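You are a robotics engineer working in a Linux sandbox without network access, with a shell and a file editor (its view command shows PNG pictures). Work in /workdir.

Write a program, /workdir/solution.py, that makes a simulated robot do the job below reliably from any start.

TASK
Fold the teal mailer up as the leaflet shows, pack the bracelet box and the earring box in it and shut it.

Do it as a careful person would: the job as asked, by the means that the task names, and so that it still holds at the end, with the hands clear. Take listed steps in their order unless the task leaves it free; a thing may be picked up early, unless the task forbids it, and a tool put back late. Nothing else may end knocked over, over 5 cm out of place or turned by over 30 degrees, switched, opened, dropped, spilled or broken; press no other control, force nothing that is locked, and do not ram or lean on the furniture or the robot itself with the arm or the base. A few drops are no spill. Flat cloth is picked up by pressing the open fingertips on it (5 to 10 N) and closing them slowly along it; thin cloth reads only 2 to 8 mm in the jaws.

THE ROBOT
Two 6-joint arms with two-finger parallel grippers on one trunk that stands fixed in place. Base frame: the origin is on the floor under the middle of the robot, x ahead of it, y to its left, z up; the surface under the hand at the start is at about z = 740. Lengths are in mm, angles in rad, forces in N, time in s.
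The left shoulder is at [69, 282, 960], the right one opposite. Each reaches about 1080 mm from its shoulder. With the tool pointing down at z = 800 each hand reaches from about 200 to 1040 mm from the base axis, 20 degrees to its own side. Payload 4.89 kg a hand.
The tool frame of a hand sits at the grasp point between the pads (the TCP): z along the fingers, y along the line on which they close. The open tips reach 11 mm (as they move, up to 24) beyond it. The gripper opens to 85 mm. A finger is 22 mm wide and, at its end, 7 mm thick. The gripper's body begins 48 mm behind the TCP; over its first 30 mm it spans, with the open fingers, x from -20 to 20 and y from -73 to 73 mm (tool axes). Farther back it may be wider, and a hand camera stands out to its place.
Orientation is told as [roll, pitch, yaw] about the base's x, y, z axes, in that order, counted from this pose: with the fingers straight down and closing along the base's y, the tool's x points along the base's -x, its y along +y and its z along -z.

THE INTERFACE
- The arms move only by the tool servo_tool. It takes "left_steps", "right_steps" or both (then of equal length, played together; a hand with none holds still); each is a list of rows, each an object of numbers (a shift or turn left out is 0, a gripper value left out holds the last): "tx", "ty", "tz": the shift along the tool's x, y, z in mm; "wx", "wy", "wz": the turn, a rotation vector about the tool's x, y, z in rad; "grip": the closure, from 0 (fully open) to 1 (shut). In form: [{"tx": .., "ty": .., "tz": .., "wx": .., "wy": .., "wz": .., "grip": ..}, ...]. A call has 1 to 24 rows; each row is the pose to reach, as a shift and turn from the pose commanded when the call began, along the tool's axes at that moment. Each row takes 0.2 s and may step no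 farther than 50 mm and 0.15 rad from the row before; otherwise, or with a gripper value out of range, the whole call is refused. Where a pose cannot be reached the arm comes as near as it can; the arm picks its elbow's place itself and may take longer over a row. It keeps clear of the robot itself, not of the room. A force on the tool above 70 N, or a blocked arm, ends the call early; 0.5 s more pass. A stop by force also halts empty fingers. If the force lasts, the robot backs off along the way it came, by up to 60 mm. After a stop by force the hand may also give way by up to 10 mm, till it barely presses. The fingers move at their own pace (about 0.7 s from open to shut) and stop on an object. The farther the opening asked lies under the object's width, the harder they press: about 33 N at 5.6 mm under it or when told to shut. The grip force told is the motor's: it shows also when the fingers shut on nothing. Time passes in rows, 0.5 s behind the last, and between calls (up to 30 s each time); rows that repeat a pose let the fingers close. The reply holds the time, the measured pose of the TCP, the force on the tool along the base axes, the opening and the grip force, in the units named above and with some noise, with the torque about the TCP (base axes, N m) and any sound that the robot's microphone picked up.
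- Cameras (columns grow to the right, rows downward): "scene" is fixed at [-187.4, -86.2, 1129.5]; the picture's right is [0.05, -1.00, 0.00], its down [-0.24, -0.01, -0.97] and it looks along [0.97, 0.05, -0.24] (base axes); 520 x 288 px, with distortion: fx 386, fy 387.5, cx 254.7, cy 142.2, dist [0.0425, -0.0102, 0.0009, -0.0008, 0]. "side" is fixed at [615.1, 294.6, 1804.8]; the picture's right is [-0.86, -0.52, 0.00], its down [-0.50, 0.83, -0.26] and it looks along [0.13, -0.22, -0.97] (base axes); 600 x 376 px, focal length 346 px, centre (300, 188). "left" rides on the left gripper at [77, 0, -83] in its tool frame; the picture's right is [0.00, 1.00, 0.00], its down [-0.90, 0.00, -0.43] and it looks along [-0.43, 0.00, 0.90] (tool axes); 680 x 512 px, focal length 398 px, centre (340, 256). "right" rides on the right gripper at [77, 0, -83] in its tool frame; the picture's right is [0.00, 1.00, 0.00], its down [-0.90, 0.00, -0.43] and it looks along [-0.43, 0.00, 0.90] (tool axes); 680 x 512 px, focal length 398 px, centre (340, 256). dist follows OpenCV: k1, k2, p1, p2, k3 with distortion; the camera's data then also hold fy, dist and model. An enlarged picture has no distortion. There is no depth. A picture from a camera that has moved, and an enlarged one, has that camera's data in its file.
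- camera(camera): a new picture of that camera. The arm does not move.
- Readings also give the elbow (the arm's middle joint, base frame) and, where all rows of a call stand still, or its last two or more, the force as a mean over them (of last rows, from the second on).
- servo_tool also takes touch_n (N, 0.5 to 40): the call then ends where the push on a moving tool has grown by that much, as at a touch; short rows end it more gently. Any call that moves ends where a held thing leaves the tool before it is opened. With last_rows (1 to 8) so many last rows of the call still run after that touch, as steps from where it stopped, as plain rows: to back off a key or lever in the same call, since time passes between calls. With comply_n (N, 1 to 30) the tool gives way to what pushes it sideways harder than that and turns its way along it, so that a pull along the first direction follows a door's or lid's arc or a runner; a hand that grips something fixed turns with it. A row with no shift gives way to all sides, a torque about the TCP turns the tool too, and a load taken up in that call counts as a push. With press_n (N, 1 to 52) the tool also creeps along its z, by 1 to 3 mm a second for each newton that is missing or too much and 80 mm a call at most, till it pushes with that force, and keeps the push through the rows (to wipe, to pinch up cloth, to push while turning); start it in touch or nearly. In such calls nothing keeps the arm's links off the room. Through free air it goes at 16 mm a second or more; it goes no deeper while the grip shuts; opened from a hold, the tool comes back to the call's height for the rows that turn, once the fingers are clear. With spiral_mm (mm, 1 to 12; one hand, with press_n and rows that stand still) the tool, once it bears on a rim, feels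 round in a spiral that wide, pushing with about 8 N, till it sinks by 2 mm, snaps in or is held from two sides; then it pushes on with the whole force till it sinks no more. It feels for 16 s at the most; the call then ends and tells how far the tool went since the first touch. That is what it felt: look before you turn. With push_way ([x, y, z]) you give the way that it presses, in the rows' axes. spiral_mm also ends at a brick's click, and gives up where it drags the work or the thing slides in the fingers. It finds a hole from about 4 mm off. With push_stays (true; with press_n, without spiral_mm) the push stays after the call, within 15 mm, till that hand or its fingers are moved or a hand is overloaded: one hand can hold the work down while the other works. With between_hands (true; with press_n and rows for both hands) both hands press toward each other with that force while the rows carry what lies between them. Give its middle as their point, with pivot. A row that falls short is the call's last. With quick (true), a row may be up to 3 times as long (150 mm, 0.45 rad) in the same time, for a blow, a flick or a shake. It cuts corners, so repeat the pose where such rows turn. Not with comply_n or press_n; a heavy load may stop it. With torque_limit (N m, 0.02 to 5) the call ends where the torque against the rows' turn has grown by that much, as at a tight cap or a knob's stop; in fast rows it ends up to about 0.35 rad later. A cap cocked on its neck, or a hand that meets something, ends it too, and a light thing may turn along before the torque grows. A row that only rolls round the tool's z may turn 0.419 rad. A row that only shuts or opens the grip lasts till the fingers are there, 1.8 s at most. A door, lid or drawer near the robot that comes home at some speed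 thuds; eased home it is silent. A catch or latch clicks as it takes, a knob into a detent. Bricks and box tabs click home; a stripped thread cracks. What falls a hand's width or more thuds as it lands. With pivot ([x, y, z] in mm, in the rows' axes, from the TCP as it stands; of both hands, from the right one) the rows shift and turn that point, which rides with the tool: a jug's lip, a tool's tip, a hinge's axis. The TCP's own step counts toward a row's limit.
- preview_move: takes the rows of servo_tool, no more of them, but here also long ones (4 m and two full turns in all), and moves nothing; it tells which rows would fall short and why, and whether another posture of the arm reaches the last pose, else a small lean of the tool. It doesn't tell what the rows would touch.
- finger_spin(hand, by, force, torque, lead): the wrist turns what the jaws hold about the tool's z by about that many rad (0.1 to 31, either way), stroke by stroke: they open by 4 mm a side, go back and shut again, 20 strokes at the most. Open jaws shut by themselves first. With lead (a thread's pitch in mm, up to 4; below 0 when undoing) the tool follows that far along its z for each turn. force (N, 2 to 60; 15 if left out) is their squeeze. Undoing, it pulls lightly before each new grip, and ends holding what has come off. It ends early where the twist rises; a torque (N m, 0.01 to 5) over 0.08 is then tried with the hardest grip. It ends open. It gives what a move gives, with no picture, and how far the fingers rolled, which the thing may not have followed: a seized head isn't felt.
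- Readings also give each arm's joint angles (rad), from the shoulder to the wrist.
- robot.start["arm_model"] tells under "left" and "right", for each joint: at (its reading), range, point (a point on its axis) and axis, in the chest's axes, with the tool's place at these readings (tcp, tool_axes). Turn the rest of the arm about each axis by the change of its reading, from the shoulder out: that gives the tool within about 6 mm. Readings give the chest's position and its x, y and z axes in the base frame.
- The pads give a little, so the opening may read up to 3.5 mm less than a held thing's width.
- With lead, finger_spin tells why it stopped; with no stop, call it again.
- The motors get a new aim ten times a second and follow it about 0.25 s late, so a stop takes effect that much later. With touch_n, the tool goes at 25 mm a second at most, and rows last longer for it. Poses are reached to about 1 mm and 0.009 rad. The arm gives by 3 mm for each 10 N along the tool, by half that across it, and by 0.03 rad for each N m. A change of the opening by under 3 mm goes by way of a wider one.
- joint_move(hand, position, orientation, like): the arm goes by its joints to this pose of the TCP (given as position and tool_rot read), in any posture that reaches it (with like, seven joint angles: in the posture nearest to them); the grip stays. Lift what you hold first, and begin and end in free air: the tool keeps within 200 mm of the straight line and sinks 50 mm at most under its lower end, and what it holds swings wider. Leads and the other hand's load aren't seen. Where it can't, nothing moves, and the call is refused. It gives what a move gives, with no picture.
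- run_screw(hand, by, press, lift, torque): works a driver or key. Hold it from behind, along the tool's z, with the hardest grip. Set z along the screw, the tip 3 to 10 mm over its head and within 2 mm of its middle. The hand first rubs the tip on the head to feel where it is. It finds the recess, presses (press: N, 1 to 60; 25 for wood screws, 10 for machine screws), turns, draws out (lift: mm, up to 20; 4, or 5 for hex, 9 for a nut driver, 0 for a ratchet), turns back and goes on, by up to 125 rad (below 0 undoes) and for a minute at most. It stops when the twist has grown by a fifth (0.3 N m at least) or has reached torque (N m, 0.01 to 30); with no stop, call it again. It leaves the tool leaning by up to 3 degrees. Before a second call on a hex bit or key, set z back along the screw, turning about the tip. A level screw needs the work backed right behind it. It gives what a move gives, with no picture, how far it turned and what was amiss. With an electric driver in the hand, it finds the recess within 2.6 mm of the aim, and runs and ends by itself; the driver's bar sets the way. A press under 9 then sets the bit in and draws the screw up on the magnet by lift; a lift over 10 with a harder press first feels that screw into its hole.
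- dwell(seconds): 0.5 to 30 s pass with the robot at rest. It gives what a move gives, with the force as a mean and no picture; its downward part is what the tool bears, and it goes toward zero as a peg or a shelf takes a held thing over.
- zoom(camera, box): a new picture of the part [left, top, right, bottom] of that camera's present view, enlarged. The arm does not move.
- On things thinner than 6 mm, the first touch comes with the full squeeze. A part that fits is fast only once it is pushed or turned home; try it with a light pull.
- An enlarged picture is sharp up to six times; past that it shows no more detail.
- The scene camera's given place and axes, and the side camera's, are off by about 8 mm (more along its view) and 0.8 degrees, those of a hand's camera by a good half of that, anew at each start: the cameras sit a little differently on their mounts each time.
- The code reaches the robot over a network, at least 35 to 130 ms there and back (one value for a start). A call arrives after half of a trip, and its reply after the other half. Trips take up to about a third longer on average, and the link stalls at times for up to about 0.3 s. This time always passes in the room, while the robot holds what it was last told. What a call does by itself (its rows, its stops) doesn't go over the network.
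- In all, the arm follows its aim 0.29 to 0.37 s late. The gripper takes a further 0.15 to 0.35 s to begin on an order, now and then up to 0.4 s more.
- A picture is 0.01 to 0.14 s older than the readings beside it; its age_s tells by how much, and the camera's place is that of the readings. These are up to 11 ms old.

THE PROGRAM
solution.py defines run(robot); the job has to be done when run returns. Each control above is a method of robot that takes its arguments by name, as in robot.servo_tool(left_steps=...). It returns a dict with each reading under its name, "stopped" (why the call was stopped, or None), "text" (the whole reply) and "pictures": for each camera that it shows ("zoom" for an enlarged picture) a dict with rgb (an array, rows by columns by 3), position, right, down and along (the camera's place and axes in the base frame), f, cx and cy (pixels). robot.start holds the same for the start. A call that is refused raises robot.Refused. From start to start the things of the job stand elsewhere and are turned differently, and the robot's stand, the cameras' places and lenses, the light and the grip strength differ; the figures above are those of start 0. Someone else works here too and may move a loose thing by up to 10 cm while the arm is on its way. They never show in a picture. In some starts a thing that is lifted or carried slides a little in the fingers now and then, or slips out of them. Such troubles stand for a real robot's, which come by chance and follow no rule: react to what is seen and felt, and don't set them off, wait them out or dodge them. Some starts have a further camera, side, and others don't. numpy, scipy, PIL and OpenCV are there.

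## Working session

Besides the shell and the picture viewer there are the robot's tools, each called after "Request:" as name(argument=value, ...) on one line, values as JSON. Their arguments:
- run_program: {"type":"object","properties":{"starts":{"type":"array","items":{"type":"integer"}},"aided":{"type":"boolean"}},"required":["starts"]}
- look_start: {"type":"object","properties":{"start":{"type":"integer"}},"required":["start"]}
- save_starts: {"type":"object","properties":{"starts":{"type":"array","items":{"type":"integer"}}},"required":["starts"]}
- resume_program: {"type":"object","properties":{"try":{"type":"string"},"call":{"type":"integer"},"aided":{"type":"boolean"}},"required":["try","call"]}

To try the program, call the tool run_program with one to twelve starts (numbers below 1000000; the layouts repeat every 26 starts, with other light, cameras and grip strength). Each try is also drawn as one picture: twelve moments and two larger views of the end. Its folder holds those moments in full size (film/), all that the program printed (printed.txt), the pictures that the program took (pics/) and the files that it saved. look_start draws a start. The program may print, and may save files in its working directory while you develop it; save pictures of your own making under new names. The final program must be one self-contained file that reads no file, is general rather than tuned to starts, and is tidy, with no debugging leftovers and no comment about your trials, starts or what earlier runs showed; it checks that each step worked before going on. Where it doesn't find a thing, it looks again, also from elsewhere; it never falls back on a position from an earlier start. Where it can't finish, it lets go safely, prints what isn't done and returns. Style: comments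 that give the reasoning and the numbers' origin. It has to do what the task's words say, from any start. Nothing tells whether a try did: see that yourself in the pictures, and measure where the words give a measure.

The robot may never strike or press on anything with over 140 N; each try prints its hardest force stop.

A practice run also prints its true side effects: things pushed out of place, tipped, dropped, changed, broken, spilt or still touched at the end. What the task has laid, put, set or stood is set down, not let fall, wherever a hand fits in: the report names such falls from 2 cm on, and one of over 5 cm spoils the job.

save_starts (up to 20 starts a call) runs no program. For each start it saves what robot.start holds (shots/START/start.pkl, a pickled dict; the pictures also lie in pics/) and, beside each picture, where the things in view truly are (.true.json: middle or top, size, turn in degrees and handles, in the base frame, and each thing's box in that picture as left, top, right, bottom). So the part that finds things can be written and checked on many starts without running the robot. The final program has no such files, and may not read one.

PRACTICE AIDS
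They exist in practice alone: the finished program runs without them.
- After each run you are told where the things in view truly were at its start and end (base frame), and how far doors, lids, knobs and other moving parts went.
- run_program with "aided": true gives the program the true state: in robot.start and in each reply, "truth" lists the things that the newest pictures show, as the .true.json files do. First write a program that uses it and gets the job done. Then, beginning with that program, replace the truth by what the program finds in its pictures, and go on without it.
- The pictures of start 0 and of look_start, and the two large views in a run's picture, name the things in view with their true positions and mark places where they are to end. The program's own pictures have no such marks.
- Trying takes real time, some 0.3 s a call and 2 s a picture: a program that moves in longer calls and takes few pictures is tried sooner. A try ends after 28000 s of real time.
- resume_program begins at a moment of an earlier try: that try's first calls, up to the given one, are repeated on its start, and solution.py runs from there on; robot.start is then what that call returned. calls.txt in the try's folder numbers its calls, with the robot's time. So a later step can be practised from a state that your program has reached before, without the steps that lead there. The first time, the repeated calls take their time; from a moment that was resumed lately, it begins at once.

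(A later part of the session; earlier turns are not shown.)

```bash
cd /workdir; cat src/g_pack.py src/h_run.py
```

```text
# ----------------------------------------------------------------------------
# Packing, with the hand on the tray's side. The two boxes do not fit end to end
# between the lid's wings, so the long one lies at the back and the small one
# before it.
# ----------------------------------------------------------------------------
ITEMS = {'bracelet box': (55.0, 21.0), 'earring box': (25.0, 25.0)}     # half lengths
ITEM_TALL = 19.0
PLACES = {'bracelet box': flat_pose(0, -3, 180, CARD), 'earring box': flat_pose(0, -19, -90, CARD)}


def item_colour(name, rgb):
    """Where a map has the item's colour."""
    green, blue, bright = tints(rgb)
    if name == 'earring box':
        return (green < -0.35) & (0.2 * green < blue) & (blue < -0.7 * green) & (bright > 30)
    # Cream differs too little from wood for a fixed rule, so it is held against the wood.
    dullest, brown = rgb.min(-1), (green + blue < -0.3) & (bright > 45)
    if not brown.any():
        return brown
    return ((dullest > 1.15 * np.percentile(dullest[brown], 60))
            & (green + blue > np.median((green + blue)[brown]) + 0.15) & (green < 0.15) & (blue < 0.1))


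def find_item(view, name, near, reach, ground):
    """The pose of an item within reach of a point, or None. ground gives its height at a point.
    Glare may whiten the glossy tops, so colour only tells where to look for the outline."""
    a, b = ITEMS[name]
    yaws = np.arange(0, 90 if a == b else 180, 1.5)

    def grown(by):
        return [rectangle(-a - by, a + by, -b - by, b + by)]

    def seen(point, half, cell, height):
        line = np.arange(-half, half + 1, cell)
        grid = np.stack(np.meshgrid(line + point[0], line + point[1], [ground(point) + height],
                                    indexing='ij'), -1)[:, :, 0]
        return grid, view.at(view.pixels(grid))

    def edges(rgb):
        """From 0 to 1; a step of a tenth in brightness counts half."""
        level = np.log(cv2.GaussianBlur(rgb, (0, 0), 0.8) + 30)
        slope = np.sqrt(np.square(np.gradient(level, axis=(0, 1))).sum(0).mean(-1))
        return slope / (slope + 0.03)

    grid, rgb = seen(near, reach + a + 20, 3, ITEM_TALL)
    coloured = item_colour(name, rgb)
    rough, _ = search(grid, [(2.0 * coloured, grown(0)), (-1.0 * coloured, grown(15))], yaws[::4])
    for point in (rough[:3, 3], near):
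        foot = edges(seen(point, a + 40, 1, 0)[1])
        grid, rgb = seen(point, a + 40, 1, ITEM_TALL)
        top, coloured = edges(rgb), item_colour(name, rgb)
        both = top + 0.4 * foot
        both -= cv2.GaussianBlur(both, (0, 0), 4)
        item, _ = search(grid, [(both, grown(0.5)), (0.05 * coloured - both, grown(-1.5))], yaws)
        within = drawn(grown(-1.5), item, grid)
        outline = drawn(grown(0.5), item, grid) > within
        edged, filled = (top[outline] > 0.4).mean(), coloured[within > 0].mean()
        if edged > 0.85 and (filled > 0.15 or np.linalg.norm((item[:3, 3] - near)[:2]) < 6):
            return flat_pose(*item[:2, 3], yaw_of(item), ground(item[:3, 3]))
    return None


def grip(name, lean=0, across=0, skew=0, back=0):
    """A spot round an item, in its frame. For more reach the wrist may lean along the item
    and a little across it, and the hand may stand askew and toward the item's near end."""
    opening = min(FULL_OPEN, 2 * ITEMS[name][1] + 20 + 0.7 * abs(skew))
    height = 4.5 + PAD_WIDE / 2 * abs(sin(lean)) + (opening / 2 - 4) * abs(sin(across))
    return carried(flat_pose(-back, 0, skew), spot((0, 0, height), (-lean, across), 0, opening))


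GRIPS = sorted(((lean, across, skew, back) for lean in (0, 10, -10, 20, -20, 30, 40, 48, 55)
                for across in (0, 5, -5, 10, -10) for skew in (0, 10, -10, 20, -20) for back in (0, 12, 30, 46)),
               key=lambda g: np.abs(g) @ (1, 3, 1.5, 0.6))
LIFT = 28                   # a carried item just clears the other one
GATE = np.array([-235.0, -25, 0])           # from here, a hand gets past the standing lid


class Packer(Worker):
    HAND = 'left'

    def __init__(self, hands, eyes, site):
        super().__init__(hands, eyes)
        self.site, self.arm = site, hands.arms[self.HAND]

    def local(self, item):
        return inverse(self.eyes.mailer) @ item

    def in_mailer(self, point):
        return (np.abs(apply(inverse(self.eyes.mailer), point)[:2]) < (HALF_X, HALF_Y)).all()

    def ground(self, point):
        on_tray = (np.abs(apply(inverse(self.site.tray), point)[:2]) < (TRAY_X + 10, TRAY_Y + 10)).all()
        return DESK + (CARD if self.in_mailer(point) else TRAY_FLOOR if on_tray else 0)

    def margin(self, *spots):
        """How well spots are within reach, and clear of the leaflet, the desk and the lid."""
        T = self.eyes.mailer @ np.array([tool_pose(s) for s in spots])
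        balls = self.arm.balls(T)
        p = apply(inverse(self.eyes.mailer), balls)
        off_lid = np.linalg.norm(p - p.clip((-140, 60, 0), (140, 75, 240)), axis=-1) - Arm.RADII
        return min(self.arm.margin(T).min(), self.site.off_leaflet(balls).min(), off_lid.min(),
                   (p[..., 2] - Arm.RADII)[:, 2:].min())

    def travel(self, goal, height):
        """Takes the empty hand to a spot; between the mailer and the desk it goes by the gate."""
        here, path = self.here(self.HAND), []
        if max(here[1], goal[1]) > 120 > min(here[1], goal[1]):
            path = [at_height(here, max(here[2], CLEAR if here[1] < 120 else 0)),
                    spot(GATE + height * Z, camera=goal[5], opening=goal[6])]
        self.go(self.HAND, *path, goal, rest=1)

    def find(self, name, near):
        """Looks for an item round a point, then farther about."""
        for aside in ((0, 0), (-60, 130), (-160, 0), (0, 260), (-260, 200)):
            point = near + (*aside, 0)
            out = (point - self.arm.base) * (1, 1, 0)
            lean = np.clip((np.linalg.norm(out) - 850) / 8, 0, 30)
            ray = flat_pose(*point[:2], np.degrees(np.arctan2(out[1], out[0])), DESK)
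            post = carried(self.local(ray), spot((-30 - 4.5 * lean, 0, 170), (-lean, 0), 180, FULL_OPEN))
            if post[0] > -190 and post[1] < 200:
                post = spot((min(post[0], -70), min(post[1], -40), 170), camera=-150, opening=FULL_OPEN)
            if self.margin(post) > 0:
                self.travel(post, 170)
                item = find_item(self.eyes.view(self.HAND), name, point, 200, self.ground)
                if item is not None:
                    return item
        raise Failed(f'the {name} was not found')

    def choose_grip(self, name, item, ways=GRIPS):
        """The plainest grip that the arm can take: the item's pose turned to suit it, and the grip."""
        a, b = ITEMS[name]
        turns = [item @ flat_pose(0, 0, yaw) for yaw in range(0, 360, 90 if a == b else 180)]
        turns.sort(key=lambda T: abs(wrap(yaw_of(self.local(T)) - yaw_of(PLACES[name]))))
        for needed in (15, 5):
            for way in ways:
                for turned in turns if way[3] < a - 8 else ():
                    s = carried(self.local(turned), grip(name, *way))
                    if self.margin(s, moved(s, LIFT * Z)) > needed:
                        return turned, way
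        return None, None

    def pick(self, name, item):
        """Grips an item. The result is its pose and the grip, or None if it was not there."""
        hand = self.HAND
        for _ in range(3):
            item, way = self.choose_grip(name, item)
            if way is None:
                raise Failed(f'the {name} is out of reach')
            s = carried(self.local(item), grip(name, *way))
            above = moved(s, 30 * Z - 40 * tool_pose(s)[:3, 2])
            self.travel(above, 130)
            seen = find_item(self.eyes.view(hand), name, item[:3, 3], 110, self.ground)
            if seen is None:
                return None
            period = 90 if name == 'earring box' else 180
            off = inverse(item) @ seen
            item = item @ flat_pose(*off[:2, 3], wrap(yaw_of(off), period), off[2, 3])
            if np.linalg.norm(off[:2, 3]) < 8 and abs(wrap(yaw_of(off), period)) < 8:
                break
        s = carried(self.local(item), grip(name, *way))
        self.go(hand, moved(s, 22 * Z), (s, 6), rest=1)
        width = 2 * ITEMS[name][1]
        if np.linalg.norm(self.felt(hand)) < 10:
            # The tips reach farther as they close, so the hand is set for the item's width.
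            self.go(hand, moved(s, opening=width - 7), rest=3)
            if abs(self.hands.width(hand) - width) < 5:
                return item @ flat_pose(-way[3], 0, way[2]) @ flat_pose(way[3], 0, 0), way
        self.go(hand, s, above)
        return None

    def carry(self, item, path):
        """Takes the held item along (pose, pace); the hand stops where it slips out."""
        hand, last = self.HAND, self.local(item)
        held, spots = carried(inverse(last), self.here(hand)), []
        for T, pace in path:
            spots.append((carried(T, held), pace))
        self.go(hand, *spots, carrying=True, rest=1)

    def stage(self, name, item, way):
        """The nearest free place on the desk where the item can be gripped from straight above."""
        shifts = np.mgrid[-400:401:25, -400:401:25, :1].reshape(3, -1).T
        for shift in sorted(shifts, key=np.linalg.norm):
            T = flat_pose(*(item[:3, 3] + shift)[:2], yaw_of(item), DESK)
            if (min(self.site.room(T[None, :3, 3])[0], self.site.inside(T[:3, 3])) > 85
                    and self.local(T)[0, 3] < GATE[0] + 20
                    and self.margin(carried(self.local(T), grip(name, *way[:2], 0, way[3]))) > 25
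                    and self.choose_grip(name, shifted(T, 20 * X), GRIPS[:1])[1]):
                return self.local(T)
        raise Failed(f'there is no free place to change the grip on the {name}')

    def put(self, name):
        """Brings an item to its place in the mailer, wherever it lies or falls on the way."""
        hand, near, place = self.HAND, self.site.tray[:3, 3], PLACES[name]
        for _ in range(9):
            item = self.find(name, near)
            off = inverse(place) @ self.local(item)
            near = item[:3, 3]
            if (abs(self.local(item)[1, 3] - place[1, 3]) < 8 and abs(self.local(item)[0, 3]) < 72 - ITEMS[name][0]
                    and abs(wrap(yaw_of(off), 90)) < 12):
                return
            picked = self.pick(name, item)
            if picked is None:
                continue
            item, way = picked
            start = self.local(item)
            path = [(shifted(start, LIFT * Z), SLOW)]
            if any(way):
                goal = self.stage(name, item, way)
                path += [(shifted(goal, (LIFT + TRAY_FLOOR) * Z), 25)]
            elif self.in_mailer(near):
                goal = place
                path += [(shifted(goal, LIFT * Z), SLOW)]
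            else:
                goal, gate = place, pose(place[:3, :3], GATE)
                path += [(shifted(gate, (LIFT + TRAY_FLOOR) * Z), 30), (shifted(gate, (RIM + 14) * Z), 30),
                         (pose(place[:3, :3], (0, GATE[1], RIM + 14)), 30),
                         (shifted(goal, (RIM + 5) * Z), 14), (shifted(goal, 22 * Z), 14)]
            self.carry(item, path + [(shifted(goal, -0.5 * Z), 6)])
            here = self.here(hand)
            near = apply(self.eyes.mailer, here[:3])
            opened = moved(here, opening=here[6] + 16)
            self.go(hand, opened, opened, (at_height(opened, max(here[2], CLEAR)), EASY))
        raise Failed(f'the {name} could not be put in the mailer')

    def push_back(self):
        """The open gripper is too wide to set the bracelet box down by the wall, so it is slid there."""
        def behind(y, z):
            return spot((0, y, z), opening=64)

        self.go(self.HAND, *self.over(self.HAND, behind(-42, 30)), (behind(-42, 9), SLOW), (behind(1, 9), 6), rest=1)
        self.go(self.HAND, (behind(-10, 9), SLOW), behind(-10, CLEAR))

    def pack(self):
        self.hold_wall(OTHER[self.HAND])
        self.put('bracelet box')
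        self.push_back()
        self.put('earring box')
        self.look()


def run(robot):
    hands = Hands(robot)
    eyes = Eyes(robot, hands)
    folder = Folder(hands, eyes)
    undone = ['folding the mailer', 'packing the two boxes', 'shutting the lid']
    try:
        site = eyes.survey()
        Placer(hands, eyes, site).place()
        for step in (folder.fold_up, Packer(hands, eyes, site).pack, folder.shut_lid):
            step()
            undone.pop(0)
        print('The mailer is folded, packed and shut.')
    except (Failed, robot.Refused) as reason:
        print(f'Not done: {", ".join(undone)}; {reason}.')
        try:
            hands.let_go()
        except (Failed, robot.Refused) as reason:
            print(f'The hands may not be clear of the work; {reason}.')
```

```bash
cd /workdir; cat src/a_geometry.py src/b_motion.py
```

```text
import re

import cv2
import numpy as np
from scipy import ndimage
from scipy.optimize import least_squares
from scipy.spatial.transform import Rotation

# ----------------------------------------------------------------------------
# Poses. Lengths are in mm and angles in degrees; a pose is a 4 x 4 matrix.
# ----------------------------------------------------------------------------
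X, Y, Z = np.eye(3)
HANDS = ('left', 'right')
SIDE = {'left': -1, 'right': 1}             # sign of the mailer's x on that hand's side
OTHER = {'left': 'right', 'right': 'left'}


class Failed(Exception):
    """A step did not work; the text says which."""


def unit(v):
    v = np.asarray(v, float)
    return v / np.linalg.norm(v, axis=-1, keepdims=True)


def sin(degrees):
    return np.sin(np.radians(degrees))


def cos(degrees):
    return np.cos(np.radians(degrees))


def wrap(degrees, period=360):
    return (degrees + period / 2) % period - period / 2


def turn(axis, degrees):
    x, y, z = unit(axis)
    K = np.array([[0, -z, y], [z, 0, -x], [-y, x, 0]])
    return np.eye(3) + sin(degrees) * K + (1 - cos(degrees)) * K @ K


def pose(R=np.eye(3), p=(0, 0, 0)):
    T = np.eye(4)
    T[:3, :3], T[:3, 3] = R, p
    return T


def inverse(T):
    return pose(T[:3, :3].T, -T[:3, :3].T @ T[:3, 3])


def apply(T, points):
    return np.asarray(points, float) @ T[:3, :3].T + T[:3, 3]


def shifted(T, by):
    return pose(T[:3, :3], T[:3, 3] + by)


def swing(point, axis, degrees):
    """The motion that turns about the line through a point."""
    R = turn(axis, degrees)
    return pose(R, point - R @ point)


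def flat_pose(x, y, yaw, z=0.0):
    return pose(turn(Z, yaw), (x, y, z))


def yaw_of(T):
    return np.degrees(np.arctan2(T[1, 0], T[0, 0]))


def rotvec(R):
    return Rotation.from_matrix(R).as_rotvec()


def blend(A, B, part):
    """The pose that part of the way from A to B."""
    R = Rotation.from_rotvec(part * rotvec(A[:3, :3].T @ B[:3, :3])).as_matrix()
    return pose(A[:3, :3] @ R, A[:3, 3] + part * (B[:3, 3] - A[:3, 3]))


def steps(start, end, longest):
    """Even steps from start (left out) to end."""
    count = max(1, int(np.ceil(abs(end - start) / longest)))
    return np.linspace(start, end, count + 1)[1:]


# ----------------------------------------------------------------------------
# The mailer. Its frame lies on the desk under the middle of its floor, with x
# to the right, y toward the lid and z up. The outlines are the die-cut's,
# measured on the flat blank. Creases lie in the middle of the 3 mm card; each
# is at 0 when flat and at 90 in the shut box.
# ----------------------------------------------------------------------------
CARD = 3.0
MID = CARD / 2
HALF_X, HALF_Y = 98.2, 61.5                 # creases round the floor
EAR_X, TOP_X, INNER_X, EDGE_X = 94.8, 161.2, 168.1, 228.0
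FRONT_Y, LID_Y, TUCK_Y, END_Y = -124.0, 124.5, 244.1, 300.0
WING_X = 87.0
RIM = TOP_X - HALF_X + CARD                 # height of the finished side walls


def both_sides(right_half):
    return right_half + [(-x, y) for x, y in right_half[::-1]]


def die_cut():
    """name: (parent, point on the crease, axis that folds it inward, outline)."""
    panels = {
        'floor': (None, (0, 0), X, both_sides([(HALF_X, -HALF_Y), (HALF_X, HALF_Y)])),
        'front wall': ('floor', (0, -HALF_Y), -X, both_sides([(EAR_X, FRONT_Y), (EAR_X, -HALF_Y)])),
        'back wall': ('floor', (0, HALF_Y), X, both_sides([(EAR_X, HALF_Y), (EAR_X, LID_Y)])),
        'lid': ('back wall', (0, LID_Y), X, both_sides([(WING_X, LID_Y), (WING_X, TUCK_Y)])),
        'tuck flap': ('lid', (0, TUCK_Y), X, both_sides(
            [(82, TUCK_Y), (82, 280), (79.3, 290), (72, 297.3), (62, END_Y)])),
    }
    ear = [(EAR_X, 65.2), (148, 65.2), (151.9, 69), (151.9, 105.6), (127.5, 120), (EAR_X, 122.5)]
    wing = [(WING_X, 127.2), (96.6, 129.3), (105.2, 133.8), (113.4, 140), (122, 149.6),
            (130.9, 162), (140.3, 177.8), (140.3, 218.7), (WING_X, 237.2)]
    for side, s in SIDE.items():
        for name, parent, outline in (
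                ('front ear', 'front wall', [(x, -y) for x, y in ear[::-1]]),
                ('back ear', 'back wall', ear),
                ('lid wing', 'lid', wing),
                ('outer wall', 'floor',
                 [(HALF_X, -62.2), (TOP_X, -62.2), (TOP_X, 62.2), (HALF_X, 62.2)]),
                ('wall top', side + ' outer wall',
                 [(TOP_X, -58.7), (INNER_X, -58.7), (INNER_X, 58.7), (TOP_X, 58.7)]),
                ('inner wall', side + ' wall top',
                 [(INNER_X, -58.7), (EDGE_X, -55.7), (EDGE_X, 55.7), (INNER_X, 58.7)])):
            panels[f'{side} {name}'] = (parent, (s * outline[0][0], 0), -s * Y,
                                        [(s * x, y) for x, y in outline[::s]])
    return {name: (parent, np.r_[point, MID], axis, np.array([(x, y, MID) for x, y in outline]))
            for name, (parent, point, axis, outline) in panels.items()}


PANELS = die_cut()
BLANK = [outline for *_, outline in PANELS.values()]


def fold(angles):
    """For each panel, the motion from its place in the flat blank to its folded place."""
    placed = {None: np.eye(4)}
    for name, (parent, point, axis, _) in PANELS.items():
        angle = angles.get(name, 0)
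        placed[name] = placed[parent] @ swing(point, axis, angle) if angle else placed[parent]
    return placed


# ----------------------------------------------------------------------------
# The arms: a turning base, two links and three wrist joints. They keep the
# posture they start in (elbow up), so the joints follow in closed form.
# ----------------------------------------------------------------------------
class Arm:
    RADII = np.array([25, 45, 42, 32, 55, 55, 58, 45, 45, 50, 60])

    def __init__(self, model, chest):
        points, axes = np.array(model['point']) + chest, np.array(model['axis'])
        across = axes[1]

        def in_plane(v):
            return np.linalg.norm(v - across * (v @ across))

        self.base = points[0]
        self.upper, self.fore = in_plane(points[3] - points[1]), in_plane(points[4] - points[3])
        self.knuckle = abs((points[6] - points[5]) @ axes[5])
        self.aside = (points[6] - points[0]) @ across
        self.tool = abs((np.array(model['tcp']) + chest - points[5]) @ axes[6])
        self.ranges = np.degrees(model['range'])

    def solve(self, T):
        """The posture for a stack of tool poses: a dict of arrays."""
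        along = T[..., :3, 2]
        wrist = T[..., :3, 3] - self.tool * along
        d = wrist - self.base
        far = np.maximum(np.hypot(d[..., 0], d[..., 1]), abs(self.aside) + 1)
        heading = np.arctan2(d[..., 1], d[..., 0]) - np.arcsin(self.aside / far)
        out = np.stack([np.cos(heading), np.sin(heading), 0 * heading], -1)
        across = np.cross(Z, out)
        link = np.cross(along, across)
        upright = np.linalg.norm(link, axis=-1)        # 0 where two wrist axes fall in line
        link /= np.maximum(upright, 1e-6)[..., None]
        end = d - self.knuckle * link
        u, v = (end * out).sum(-1), end[..., 2]
        span = np.hypot(u, v)
        rise = np.arctan2(v, u) + np.arccos(np.clip(
            (span ** 2 + self.upper ** 2 - self.fore ** 2) / (2 * span * self.upper), -1, 1))
        camera_side = -T[..., :3, 0]
        roll = np.arctan2((np.cross(link, camera_side) * along).sum(-1), (link * camera_side).sum(-1))
        return {'slack': self.upper + self.fore - span, 'span': span, 'far': far, 'upright': upright,
                'roll': np.degrees(roll), 'wrist': wrist, 'link': link, 'across': across,
                'elbow': self.base + self.upper * (np.cos(rise)[..., None] * out
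                                                   + np.sin(rise)[..., None] * Z)}

    def balls(self, T):
        """Centres of balls that enclose the hand, the wrist and the forearm."""
        q = self.solve(T)
        knuckle = q['wrist'] - self.knuckle * q['link']
        joint = knuckle - self.aside * q['across']
        hand = [T[..., :3, :3] @ p + T[..., :3, 3] for p in (-15 * Z, -80 * Z, -160 * Z, 80 * X - 96 * Z)]
        return np.stack(hand + [q['wrist'], knuckle]
                        + [joint + (q['elbow'] - joint) * k / 4 for k in range(5)], -2)

    def margin(self, T):
        """How far tool poses are from what the arm cannot do; a degree counts as 2 mm."""
        q = self.solve(T)
        return np.min([q['slack'], q['span'] - 160, 2 * (self.ranges[-1, 1] - np.abs(q['roll'])),
                       200 * (q['upright'] - 0.3)], 0)

    def give(self, T):
        """How far the fingertips yield to a force, as a matrix in mm/N. The data sheet
        gives the tool's part; the joints' parts (rad per kN m) come from pressing on a desk."""
        q, along = self.solve(T), T[:3, 2]
        joints = ((0.36, Z, self.base), (0.33, q['across'], self.base), (0.1, q['across'], q['elbow']),
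                  (1.4, q['across'], q['wrist'] - self.knuckle * q['link']),
                  (0.2, q['link'], q['wrist']))
        give = 0.24 * np.eye(3) + 0.08 * np.outer(along, along)
        for soft, axis, point in joints:
            lever = np.cross(axis, apply(T, 24 * Z) - point) / 1000
            give += soft * np.outer(lever, lever)
        return give


# ----------------------------------------------------------------------------
# Moving the hands. A "spot" tells where a hand is in seven numbers: the point
# between its fingertips, how far its wrist leans toward +x and toward +y, the
# bearing of its camera, and its opening. Paths run straight in these numbers,
# so a wrist never rolls the wrong way round.
# ----------------------------------------------------------------------------
DESK = 740.0
PAD_WIDE, PAD_THICK, FULL_OPEN = 22.0, 7.5, 85.0
FAST, EASY, SLOW = 45, 20, 9                # mm a row, which lasts 0.2 s
ROW_TURN, CALL_ROWS = 0.14, 24              # just inside servo_tool's limits


def finger_length(opening):
    """The tips swing out from 11 to 24 mm past the TCP on links 57.5 mm long."""
    return np.sqrt(57.5 ** 2 - (opening / 2 - 5.6) ** 2) - 33.1


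def spot(tip, lean=(0, 0), camera=-90, opening=0):
    return np.r_[tip, lean, camera, opening].astype(float)


def moved(s, by=(0, 0, 0), opening=None):
    return np.r_[s[:3] + by, s[3:6], s[6] if opening is None else opening]


def at_height(s, z):
    return moved(s, (0, 0, z - s[2]))


def tool_axes(lean, camera):
    leaning = Rotation.from_rotvec(np.radians([-lean[1], lean[0], 0])).as_matrix()
    return leaning @ turn(Z, camera) @ np.diag([1.0, -1.0, -1.0])


def tool_pose(s):
    R = tool_axes(s[3:5], s[5])
    return pose(R, s[:3] - R[:, 2] * finger_length(s[6]))


def carried(frame, s):
    """A spot given in a level frame, told in that frame's parent."""
    return np.r_[apply(frame, s[:3]), frame[:2, :2] @ s[3:5], s[5] + yaw_of(frame), s[6]]


def touching(point, normal, lean=(0, 0), camera=-90):
    """The spot where the shut fingertips rest on a surface with this normal."""
    R = tool_axes(lean, camera)
    gap = PAD_WIDE / 2 * abs(R[:, 0] @ normal) + PAD_THICK * abs(R[:, 1] @ normal)
    return spot(point + gap * np.asarray(normal), lean, camera)


class Hands:
    """Plays paths of spots, and keeps track of the pose that the robot was last told."""

    def __init__(self, robot):
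        self.robot, self.reading = robot, robot.start
        chest = np.array(robot.start['chest position'])
        self.arms = {h: Arm(robot.start['arm_model'][h], chest) for h in HANDS}
        self.told = {h: self.measured(h) for h in HANDS}
        self.opening = {h: min(FULL_OPEN, self.width(h)) for h in HANDS}
        self.guessed = set()
        self.heard = ''

    def measured(self, hand):
        R = Rotation.from_euler('xyz', self.reading[hand + '_tool_rot']).as_matrix()
        return pose(R @ np.diag([-1.0, 1.0, -1.0]), self.reading[hand + '_position'])

    def force(self, hand):
        return np.array(self.reading.get(hand + '_mean force', self.reading[hand + '_ft_force']))

    def width(self, hand):
        return self.reading[hand + '_grip_width']

    def tip(self, hand, frame):
        """Where the fingertips really are."""
        return apply(inverse(frame) @ self.measured(hand), Z * finger_length(self.width(hand)))

    def spot(self, hand, frame=np.eye(4)):
        """The spot that the hand was last sent to."""
        T, opening = self.told[hand], self.opening[hand]
        up = -T[:3, 2]
        lean = np.degrees(up[:2] / np.sinc(np.arccos(min(1.0, up[2])) / np.pi))
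        side = tool_axes(lean, 0).T @ T[:3, 0]
        camera = np.degrees(np.arctan2(-side[1], side[0]))
        return carried(inverse(frame), spot(apply(T, Z * finger_length(opening)), lean, camera, opening))

    def unwound(self, hand, s):
        """The same spot, with the camera's bearing counted so that no path crosses the wrist's
        end stop. That lies where the camera points away from the arm's base."""
        across = self.arms[hand].solve(tool_pose(s))['across']
        middle = np.degrees(np.arctan2(-across[0], across[1])) - 180
        return np.r_[s[:5], middle + wrap(s[5] - middle), s[6]]

    def rows(self, hand, goal, pace):
        """The fewest (pose, opening) that lead on to a spot."""
        start, goal, count = self.unwound(hand, self.spot(hand)), self.unwound(hand, goal), 1
        while True:
            spots = np.linspace(start, goal, count + 1)
            poses = np.array([tool_pose(s) for s in spots])
            turns = rotvec(poses[:-1, :3, :3].transpose(0, 2, 1) @ poses[1:, :3, :3])
            over = max(np.linalg.norm(np.diff(poses[:, :3, 3], axis=0), axis=1).max() / pace,
                       np.linalg.norm(turns, axis=1).max() / ROW_TURN,
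                       np.radians(abs(goal[5] - start[5])) / count / ROW_TURN)
            if over <= 1:
                return list(zip(poses[1:], spots[1:, 6]))
            count = int(count * over) + 1

    def go(self, frame, paths, pace=FAST, rest=0, carrying=False, ease=0):
        """Plays a list of spots for one hand or both; True if what is carried was lost.

        A spot may come as (spot, pace). rest adds rows that stand still at the end.
        A hand that gets a jolt goes on higher by ease.
        """
        rows = {}
        for hand, path in paths.items():
            told, opening, rows[hand] = self.told[hand], self.opening[hand], []
            for item in path:
                s, own_pace = item if isinstance(item, tuple) else (item, pace)
                rows[hand] += self.rows(hand, carried(frame, s), own_pace)
                self.told[hand], self.opening[hand] = rows[hand][-1]
            self.told[hand], self.opening[hand] = told, opening
        done, stops = 0, []
        while done < (count := max(map(len, rows.values())) + rest):
            part, before = range(done, min(count, done + CALL_ROWS)), dict(self.told)
            stopped = self.call({h: [r[min(k, len(r) - 1)] for k in part] for h, r in rows.items()})
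            done = part.stop
            if not stopped:
                continue
            slipped = 'left the tool' in stopped
            if slipped and carrying:
                return True
            stops.append(np.ravel([self.measured(h)[:3, 3] for h in HANDS]))
            blocked = not slipped and (np.linalg.norm(stops - stops[-1], axis=1) < 6).sum() > 2
            if blocked or len(stops) > 10:
                raise Failed(f'a move was {stopped}')
            # A jolt ends a call, and so does card that slides between the fingers. That
            # resets the aims of both hands, so both go slowly back to their paths.
            row = re.search(r'row (\d+)', stopped)
            reached = part.start + max(0, int(row[1]) - 1) if row else done
            for h in HANDS:
                r = rows.get(h, [(before[h], self.opening[h])])
                higher = ease / len(stops) ** 2 * (f'{h} hand' in stopped) * Z
                rows[h] = [(shifted(T, higher), opening) for T, opening in r[min(reached, len(r) - 1):]]
            way = max(np.linalg.norm((rows[h][0][0] - self.told[h])[:3, 3]) for h in HANDS)
            for h in HANDS:
                rows[h][:0] = [(blend(self.told[h], rows[h][0][0], k), self.opening[h])
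                               for k in steps(0, 1, 6 / max(way, 18))]
            done = 0
        return False

    def call(self, rows, **arguments):
        for hand, part in rows.items():
            arguments[hand + '_steps'] = []
            for k, (T, opening) in enumerate(part):
                D = inverse(self.told[hand]) @ T
                row = dict(zip(('tx', 'ty', 'tz', 'wx', 'wy', 'wz'),
                               map(float, np.r_[D[:3, 3], rotvec(D[:3, :3])])))
                # A change under 3 mm would go by way of a wider opening, so they are saved up.
                change = abs(opening - self.opening[hand])
                ahead = max([abs(o - opening) for _, o in part[k:k + 4]])
                if change > 0.1 and ahead < 0.1 or min(change, ahead) > 6:
                    row['grip'] = float(np.clip(1 - opening / FULL_OPEN, 0, 1))
                    self.opening[hand] = opening
                arguments[hand + '_steps'].append(row)
        self.reading = self.robot.servo_tool(**arguments)
        text, stopped = self.reading['text'], self.reading['stopped']
        self.heard += text
        short = 'short by' in text or 'out of reach' in text
        for hand, part in rows.items():
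            self.told[hand] = part[-1][0]
            if stopped and any('grip' in row for row in arguments[hand + '_steps']):
                self.opening[hand] = np.clip(self.width(hand), 0, FULL_OPEN)
        self.guessed.update(HANDS if stopped else rows if short else ())
        for hand in list(self.guessed):
            # The robot has changed its aim by itself: it lies where the hand would be unloaded.
            T, F = self.measured(hand), self.force(hand)
            if np.linalg.norm(F) < 2:
                self.guessed.remove(hand)
                self.told[hand] = T
            elif stopped or short:
                self.told[hand] = shifted(T, -self.arms[hand].give(T) @ F)
        if short and any(np.linalg.norm((self.told[h] - part[-1][0])[:3, 3]) > 6 for h, part in rows.items()):
            raise Failed('a hand could not get to where it was needed')
        return stopped

    def rise(self, height):
        low = {hand: [at_height(self.spot(hand), height)] for hand in HANDS if self.spot(hand)[2] < height - 1}
        if low:
            self.go(np.eye(4), low)

    def let_go(self):
        """Sets down a box that is still held, and takes both hands off the work."""
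        for hand in HANDS:
            if self.width(hand) > max(20, self.opening[hand] + 3):
                lower = self.rows(hand, at_height(self.spot(hand), DESK), 8)
                self.call({hand: lower[:CALL_ROWS]}, touch_n=4)
            here = self.spot(hand)
            opened = moved(here, opening=min(FULL_OPEN, self.width(hand) + 10))
            unloaded = at_height(opened, self.tip(hand, np.eye(4))[2] + 2)
            self.go(np.eye(4), {hand: [unloaded, unloaded, moved(unloaded, 100 * Z)]}, EASY)

    def loaded(self, frame, hand, s, push):
        """The spot to aim for, so that fingertips which are stopped at s push with a force."""
        R = frame[:3, :3]
        return moved(s, R.T @ self.arms[hand].give(tool_pose(carried(frame, s))) @ R @ push)

    def apart(self, poses):
        """The gap between the two arms, for a stack of tool poses of each."""
        left, right = (self.arms[hand].balls(poses[hand]) for hand in HANDS)
        gaps = np.linalg.norm(left[..., None, :] - right[..., None, :, :], axis=-1)
        return (gaps - Arm.RADII - Arm.RADII[:, None]).min((-1, -2))
```

```bash
cd /workdir; cat src/e_fold.py
```

```text
# ----------------------------------------------------------------------------
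# Folding. A crease keeps only about 0.58 of its bend beyond the first 12
# degrees, and some 8 degrees more when it is held for a few seconds. So a flap
# that has to stand at a right angle by itself is first bent nearly double.
# The blank weighs 0.5 N and a crease takes up to 4 N, so one hand always holds
# the card down while the other bends it.
# ----------------------------------------------------------------------------
CREASE_N = 4
HOLD_N, FIRM_N, EDGE_N = 35, 45, 16     # card slides on the desk at a third of the hold
OUTWARD = {'left': -180, 'right': 0}        # camera bearings that face away from the box
CLEAR = 95                  # fingertips at this height pass over the walls
VANTAGE = {hand: spot((125 * s, -65, 180), (14 * s, -14), 45 * s - 90) for hand, s in SIDE.items()}


def on_back(panel, point, angles, lean=(0, 0), camera=-90):
    """The spot that touches the outside of a panel at a point of the flat blank."""
    T = fold(angles)[panel]
    return touching(apply(T, (*point, 0)), -T[:3, 2], lean, camera)


def astride(side, x, z, lean, opening):
    """A spot over a side wall; (x, z) is the pad's corner of the fingertip that is farther in."""
    middle = np.array([side * (x + opening / 2 * cos(lean)), 0, z - opening / 2 * sin(lean)])
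    return spot(middle, (side * lean, 0), -90, opening)


class Worker:
    """Moves the hands in the mailer's frame."""

    def __init__(self, hands, eyes):
        self.hands, self.eyes = hands, eyes

    def go(self, hand, *path, **options):
        return self.hands.go(self.eyes.mailer, {hand: path}, **options)

    def loaded(self, hand, s, push):
        return self.hands.loaded(self.eyes.mailer, hand, s, push)

    def here(self, hand):
        return self.hands.spot(hand, self.eyes.mailer)

    def felt(self, hand):
        return self.eyes.mailer[:3, :3].T @ self.hands.force(hand)

    def over(self, hand, goal, height=CLEAR):
        """A path up to a height, across, and down to the goal."""
        here = self.here(hand)
        return [at_height(here, max(height, here[2])), at_height(goal, max(height, goal[2])), goal]

    def look(self):
        """From above the front corners, the cameras see the foot of two walls each."""
        for _ in range(4):
            paths = {h: self.over(h, VANTAGE[h], max(CLEAR, self.here(h)[2])) for h in HANDS}
            self.hands.go(self.eyes.mailer, paths, rest=1)
            off = self.eyes.look()
            if off < 30:
                return
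            if np.isinf(off):
                self.eyes.find_again()
        raise Failed('the mailer was not recognised from close by')

    def press(self, hand, point, lean=None, camera=None, height=CLEAR, brace=None, top=CARD):
        """Pins the card to the desk. With brace, it does so firmly, and leans that way (N)
        against a push that is to come."""
        lean = (22 * SIDE[hand], 0) if lean is None else lean
        camera = OUTWARD[hand] if camera is None else camera
        down = touching(np.r_[point, top - 1], Z, lean, camera)
        push = -HOLD_N * Z if brace is None else np.r_[brace, -FIRM_N]
        self.go(hand, *self.over(hand, moved(down, 6 * Z), height),
                (down, 6), (self.loaded(hand, down, 0.7 * push * Z), 7))
        self.bear(hand, push)

    def bear(self, hand, push):
        """Corrects the aim of a hand that is in touch, until it pushes with this force."""
        for _ in range(3):
            missing = push + self.felt(hand)
            if np.linalg.norm(missing) < 4:
                return
            self.go(hand, self.loaded(hand, self.here(hand), 0.9 * missing), rest=1)

    def hold(self, hand, point, **how):
        """Pins the card, and makes sure that it was not moved since the last look."""
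        for _ in range(3):
            self.press(hand, point, **how)
            if self.eyes.look([OTHER[hand]]) < 6:
                return
            self.look()
        raise Failed('the mailer would not lie still')

    def hold_wall(self, hand, squarely=False):
        """Pins a side wall by its outer edge, out of the lid's way, or squarely on its top,
        which keeps the box from tipping."""
        s = SIDE[hand]
        x, top, inward = (85, RIM, 4) if squarely else (102, RIM - 4.5, 2)
        self.hold(hand, (s * x, -16), top=top, brace=(-s * inward, 0))


class Folder(Worker):
    def until_folded(self, creases, step, *arguments):
        for _ in range(3):
            felt_right = step(*arguments) is not False
            self.look()
            if all([self.eyes.stands(crease) for crease in creases]) and felt_right:
                return
        raise Failed(f'the {" and ".join(creases) or "tuck flap"} would not stay folded')

    def fold_up(self):
        """The steps in the leaflet's order."""
        self.look()
        self.until_folded(['front wall'], self.front_wall)
        self.until_folded(['back wall'], self.back_wall)
        for hand in HANDS:
            self.until_folded([f'{hand} front ear', f'{hand} back ear'], self.ears, hand)
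        for hand in HANDS:
            self.until_folded([f'{hand} outer wall'], self.side, hand)

    def shut_lid(self):
        for hand in HANDS:
            self.until_folded([f'{hand} lid wing'], self.wing, hand)
        self.until_folded([], self.tuck, 'right')
        self.until_folded(['lid'], self.shut, 'right')

    def lift_edge(self, hand, crease, outward, length, camera):
        """Lifts a flap that lies flat: the side of the fingertips is pushed against its
        cut edge, toward the crease, and takes it up by friction. Let go at 42 degrees, it
        stays at about 20. The result is a path on which a finger then raises it to 65."""
        def edge(a, force):
            along = outward * cos(a) + Z * sin(a)
            p = crease + length * along + (MID * sin(a) + PAD_WIDE / 2) * outward
            lift = CREASE_N * (Z * cos(a) - outward * sin(a)) * (a > 0)
            return self.loaded(hand, spot(p, camera=camera), lift - force * along)

        beside = moved(edge(0, 0), 4 * outward)
        for _ in range(4):
            self.go(hand, (beside, SLOW))
            # The hand may stand 2 mm higher than it was told, and the edge is only 3 high.
            down = -max(0, self.hands.tip(hand, self.eyes.mailer)[2] - 0.3) * Z
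            self.go(hand, *[moved(edge(0, force), down) for force in (0, 0.8 * EDGE_N)], pace=4, rest=1)
            for _ in range(4):
                missing = EDGE_N - self.felt(hand) @ outward
                if missing < 3:
                    break
                self.go(hand, self.loaded(hand, self.here(hand), -missing * outward), rest=1)
            off = (self.here(hand) - edge(0, EDGE_N))[:3]
            self.go(hand, *[moved(edge(a, EDGE_N), off) for a in steps(0, 42, 6)], pace=EASY)
            lifted = self.felt(hand) @ outward > CREASE_N / 2
            self.go(hand, at_height(beside, 0.6 * length), pace=EASY)
            if lifted:
                return [crease + outward * length * r + z * Z
                        for r, z in ((1.05, 3), (0.93, 3), (0.76, 26), (0.42, 40))]
        raise Failed('a flap would not come up from the desk')

    def crush(self, hand, push, way):
        """Bends a long wall on from where its ears meet the side panels, and lets it set."""
        for force in (14, 22, 28, 34, 38):
            self.go(hand, (self.loaded(hand, self.here(hand), force * unit(way) + self.felt(hand)), 5), rest=1)
            if self.hands.tip(hand, self.eyes.mailer)[2] < push(152)[2]:
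                break
        self.go(hand, self.here(hand), rest=14)

    def front_wall(self):
        x = 35
        ready = spot((x, FRONT_Y - 17, 10))
        self.hold('left', (-40, 32), brace=(0, -EDGE_N / 2))
        self.go('right', *self.over('right', ready, 30))
        rise = self.lift_edge('right', np.array([x, -HALF_Y, 0]), -Y, 62.5, -90)
        self.go('right', *[spot(p - PAD_WIDE / 2 * Y) for p in rise], pace=12)

        def push(a):
            lean = np.interp(a, (80, 135), (0, 12))
            return on_back('front wall', (x, -HALF_Y - 48), {'front wall': a}, (lean, -lean))

        self.go('right', *[push(a) for a in steps(75, 140, 13)], pace=EASY)
        self.crush('right', push, (0, 0.3, -1))
        self.go('right', *[push(a) for a in steps(160, 70, 15)], pace=EASY)
        self.eyes.expect({'front wall': 86, 'left front ear': -18, 'right front ear': -18})

    def back_wall(self):
        x = 25
        ready = spot((x, END_Y + 17, 10))
        self.hold('left', (-35, 200), lean=(-22, -25), camera=-150, brace=(0, EDGE_N / 2), height=120)
        self.go('right', spot((130, 60, 140)), spot((90, 300, 60)), ready)
        rise = self.lift_edge('right', np.array([x, TUCK_Y, 0]), Y, END_Y - TUCK_Y, -90)
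        around = [spot(p - 35 * Y, camera=0, opening=70) for p in rise]
        self.go('right', at_height(around[0], 50), *[(s, 12) for s in around])
        self.go('right', (spot((x, TUCK_Y, 28), camera=0), 6), rest=1)
        self.press('left', (-150, 0))

        def carry(a):
            r = TUCK_Y - HALF_Y
            return spot((x, HALF_Y + r * cos(a), 28 + r * sin(a)), camera=0)

        def push(a):
            return on_back('back wall', (-30, HALF_Y + 48), {'back wall': a}, (-25, 10), -180)

        self.go('right', *[carry(a) for a in steps(0, 138, 7)])
        self.go('left', *self.over('left', moved(push(136), 10 * Z), 125), (push(140), SLOW))
        self.crush('left', push, (0, -0.25, -1))
        self.press('left', (-150, 0), height=125)
        self.go('right', *[carry(a) for a in steps(138, 86, 9)])
        self.go('right', moved(carry(86), opening=40), moved(carry(86), 50 * Z, opening=40))
        self.eyes.expect({'back wall': 88, 'left back ear': -18, 'right back ear': -18, 'lid': -6, 'tuck flap': 0})

    def ears(self, hand):
        s, wall = SIDE[hand], 86
        self.hold(OTHER[hand], (-30 * s, -8))
        for end, e in (('front', -1), ('back', 1)):
            def push(a):
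                angles = {f'{end} wall': wall, f'{hand} {end} ear': a}
                lean = (s * 45, e * np.interp(a, (-30, 60, 170), (14, 4, -14)))
                return on_back(f'{hand} {end} ear', (s * (EAR_X + 42), e * (HALF_Y + 15)),
                               angles, lean)

            start = moved(push(-32), (0, e * 24, 0))
            self.go(hand, *self.over(hand, moved(start, (s * 55, 0, 0)), 30), start)
            self.go(hand, *[push(a) for a in steps(-32, 163, 14)], pace=EASY, rest=9)
            self.go(hand, *[push(a) for a in steps(163, 70, 24)], moved(push(70), (s * 60, 0, 0)))
            self.eyes.expect({f'{hand} {end} ear': 86})

    def square_walls(self, hand):
        """Folding the ears has pushed the long walls out by some 7 degrees, and friction in
        the creases keeps them there. Pushed in again, they stay nearly upright."""
        s = SIDE[hand]
        front = [spot((s * 60, y, 50), (s * 20, 0), OUTWARD[hand]) for y in (-105, -HALF_Y - 4, -90)]
        ear = [touching(np.array([s * 96, y, z]), Z, (0, -28), OUTWARD[hand])
               for y, z in ((50, 76), (51, 60), (34, 56.5), (30, 80))]
        self.go(hand, *self.over(hand, front[0]), (front[1], SLOW), (front[2], EASY), at_height(front[2], CLEAR),
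                ear[0], *[(p, 5) for p in ear[1:]])
        self.eyes.expect({'front wall': 86, 'back wall': 88})

    def side(self, hand):
        s, other = SIDE[hand], OTHER[hand]
        sprung, other_locked = (self.eyes.angles.get(f'{h} outer wall', 0) > 25 for h in (hand, other))
        if sprung and not other_locked:
            self.hold(hand, (5 * s, -8), lean=(12 * s, 0), height=120)
            self.square_walls(other)
            self.look()
        self.hold(other, (-30 * s, -8), brace=(s * EDGE_N / 2, 0))
        if not (sprung or other_locked):
            self.square_walls(hand)
        if sprung:
            self.go(hand, *self.over(hand, astride(s, 135, 90, 50, 32)))
            start = (112, 64, 50, 32), (97, 73, 50, 32), (81, 78, 50, 32), (81, 68, 45, 32), (73, 58, 25, 32)
        else:
            self.side_up(hand)
            self.bear(other, -HOLD_N * Z)
            start = (104, 85, 30, 0), (92, 84, 25, 0), (92, 84, 25, 32), (80, 76, 20, 32), (72, 62, 15, 32)
        return self.roll_over(hand, start)

    def side_up(self, hand):
        s = SIDE[hand]
        ready = spot((s * (EDGE_X + 17), 0, 10), camera=OUTWARD[hand])
        self.go(hand, *self.over(hand, ready, 30))
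        rise = self.lift_edge(hand, s * (INNER_X - 2) * X, s * X, EDGE_X - INNER_X + 2, OUTWARD[hand])
        self.go(hand, *[spot(p + PAD_WIDE / 2 * s * X, camera=OUTWARD[hand]) for p in rise], pace=12)

        def push(a, r):
            return touching(np.array([s * (HALF_X + MID + r * cos(a)), 0, r * sin(a)]),
                            unit((s, 0, -1)), (s * 45, 0))

        self.go(hand, (at_height(ready, 40), EASY), moved(push(6, 150), 15 * Z), push(6, 140))
        self.go(hand, *[push(a, r) for a, r in ((7.5, 104), (25, 107), (45, 111), (65, 114), (90, 116), (42, 112), (40, 83), (55, 84), (70, 86), (86, 87))],
                pace=EASY)

    def roll_over(self, hand, start):
        s, inner = SIDE[hand], HALF_X + MID - 8
        self.hands.heard = ''
        self.go(hand, *[astride(s, *p) for p in (*start, (70, 48, 8, 32), (69, 31, 0, 32), (69, 16, 0, 32))], pace=SLOW)
        self.go(hand, astride(s, inner, 14, 0, 6), rest=3)
        for height in (7, 2):
            self.go(hand, (astride(s, inner, height, 0, 6), 4), rest=1)
            if self.hands.heard.count('click') >= 2:
                break
        opened = moved(self.here(hand), opening=24)
        self.go(hand, at_height(opened, 10), at_height(opened, CLEAR))
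        clicked = 'click' in self.hands.heard
        self.eyes.expect({f'{hand} {panel}': angle if clicked else 50
                          for panel, angle in (('outer wall', 90), ('wall top', 82), ('inner wall', 98))})

    def wing(self, hand):
        s = SIDE[hand]

        def push(a, lid):
            lean = (s * 55, np.interp(a, (0, 60, 170), (5, 0, -16)))
            return on_back(f'{hand} lid wing', (s * (WING_X + 38), LID_Y + 48),
                           {'back wall': 86, 'lid': lid, f'{hand} lid wing': a}, lean)

        self.hold_wall(OTHER[hand], squarely=True)
        start = push(0, -20)
        self.go(hand, spot((s * 190, 0, 110), (s * 40, 0)), moved(start, (s * 55, 0, 0)), start)
        self.go(hand, *[push(a, 9 * cos(a)) for a in steps(-12, 170, 14)], push(174, -13), pace=EASY, rest=12)
        self.go(hand, *[push(a, 0) for a in steps(174, 60, 23)], moved(push(60, 0), (s * 50, 0, 0)))
        self.eyes.expect({f'{hand} lid wing': 98})

    def tuck(self, hand):
        x, camera = 25 * SIDE[hand], OUTWARD[hand]

        def pinch(lid, tuck, opening=0, d=30):
            T = fold({'back wall': 86, 'lid': lid, 'tuck flap': tuck})['tuck flap']
            return spot(apply(T, (x, TUCK_Y + d, MID)), (0, 4 - lid - tuck), camera, opening)

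        self.hold_wall(OTHER[hand])
        self.go(hand, *self.over(hand, pinch(-3, 7, 70), 265))
        self.go(hand, pinch(-3, 7, 70, 43), pinch(-3, 7))
        self.go(hand, *[pinch(-42 * k, 7 + 93 * k) for k in steps(0, 1, 0.1)], rest=8)
        held = self.hands.width(hand) > CARD / 2
        self.go(hand, *[pinch(-42 + 25 * k, 100 - 45 * k) for k in steps(0, 1, 0.2)])
        self.go(hand, pinch(-17, 55, 30, 36), pinch(-17, 55, 30, 90), spot((5 * x, -40, 250), camera=camera))
        self.eyes.expect({'lid': -15, 'tuck flap': 55} if held else {})
        return bool(held)

    def shut(self, hand):
        x, opening = 5 * SIDE[hand], 50

        def guide(lid, tuck, lean, d=36):
            """The front finger's pad corner lies on the tuck, d from its crease."""
            T = fold({'back wall': 86, 'lid': lid, 'tuck flap': tuck})['tuck flap']
            R = tool_axes((0, -lean), 0)
            p = apply(T, (x, TUCK_Y + d, 0))
            back = np.array([0, cos(lean), sin(lean)])
            p = p - T[:3, 2] * max(0, PAD_THICK * -back @ T[:3, 2])
            return spot(p + opening / 2 * back, (0, -lean), OUTWARD[hand], opening)

        self.hold_wall(OTHER[hand])
        start = guide(-30, 60, 0)
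        self.go(hand, *self.over(hand, start, 270))
        for p in ((-10, 72, 0), (10, 80, 0), (30, 88, 5), (45, 100, 15), (58, 110, 22), (68, 108, 26), (77, 104, 30)):
            self.go(hand, guide(*p), pace=EASY)

        def press(lid, lean, opening, d=70):
            """The back finger's pad corner lies on the lid, d from its crease."""
            p = apply(fold({'back wall': 86, 'lid': lid})['lid'], (x, LID_Y + d, 0))
            return spot(p - opening / 2 * np.array([0, cos(lean), sin(lean)]), (0, -lean), OUTWARD[hand], opening)

        for p in ((80, 14, 62), (88, 3, 62), (98, -10, 62, 80)):
            self.go(hand, press(*p), pace=SLOW)
        self.go(hand, self.here(hand), rest=15)
        self.go(hand, moved(self.here(hand), 60 * Z))
        self.eyes.expect({'lid': 90, 'tuck flap': 90, 'left lid wing': 92, 'right lid wing': 92})
```

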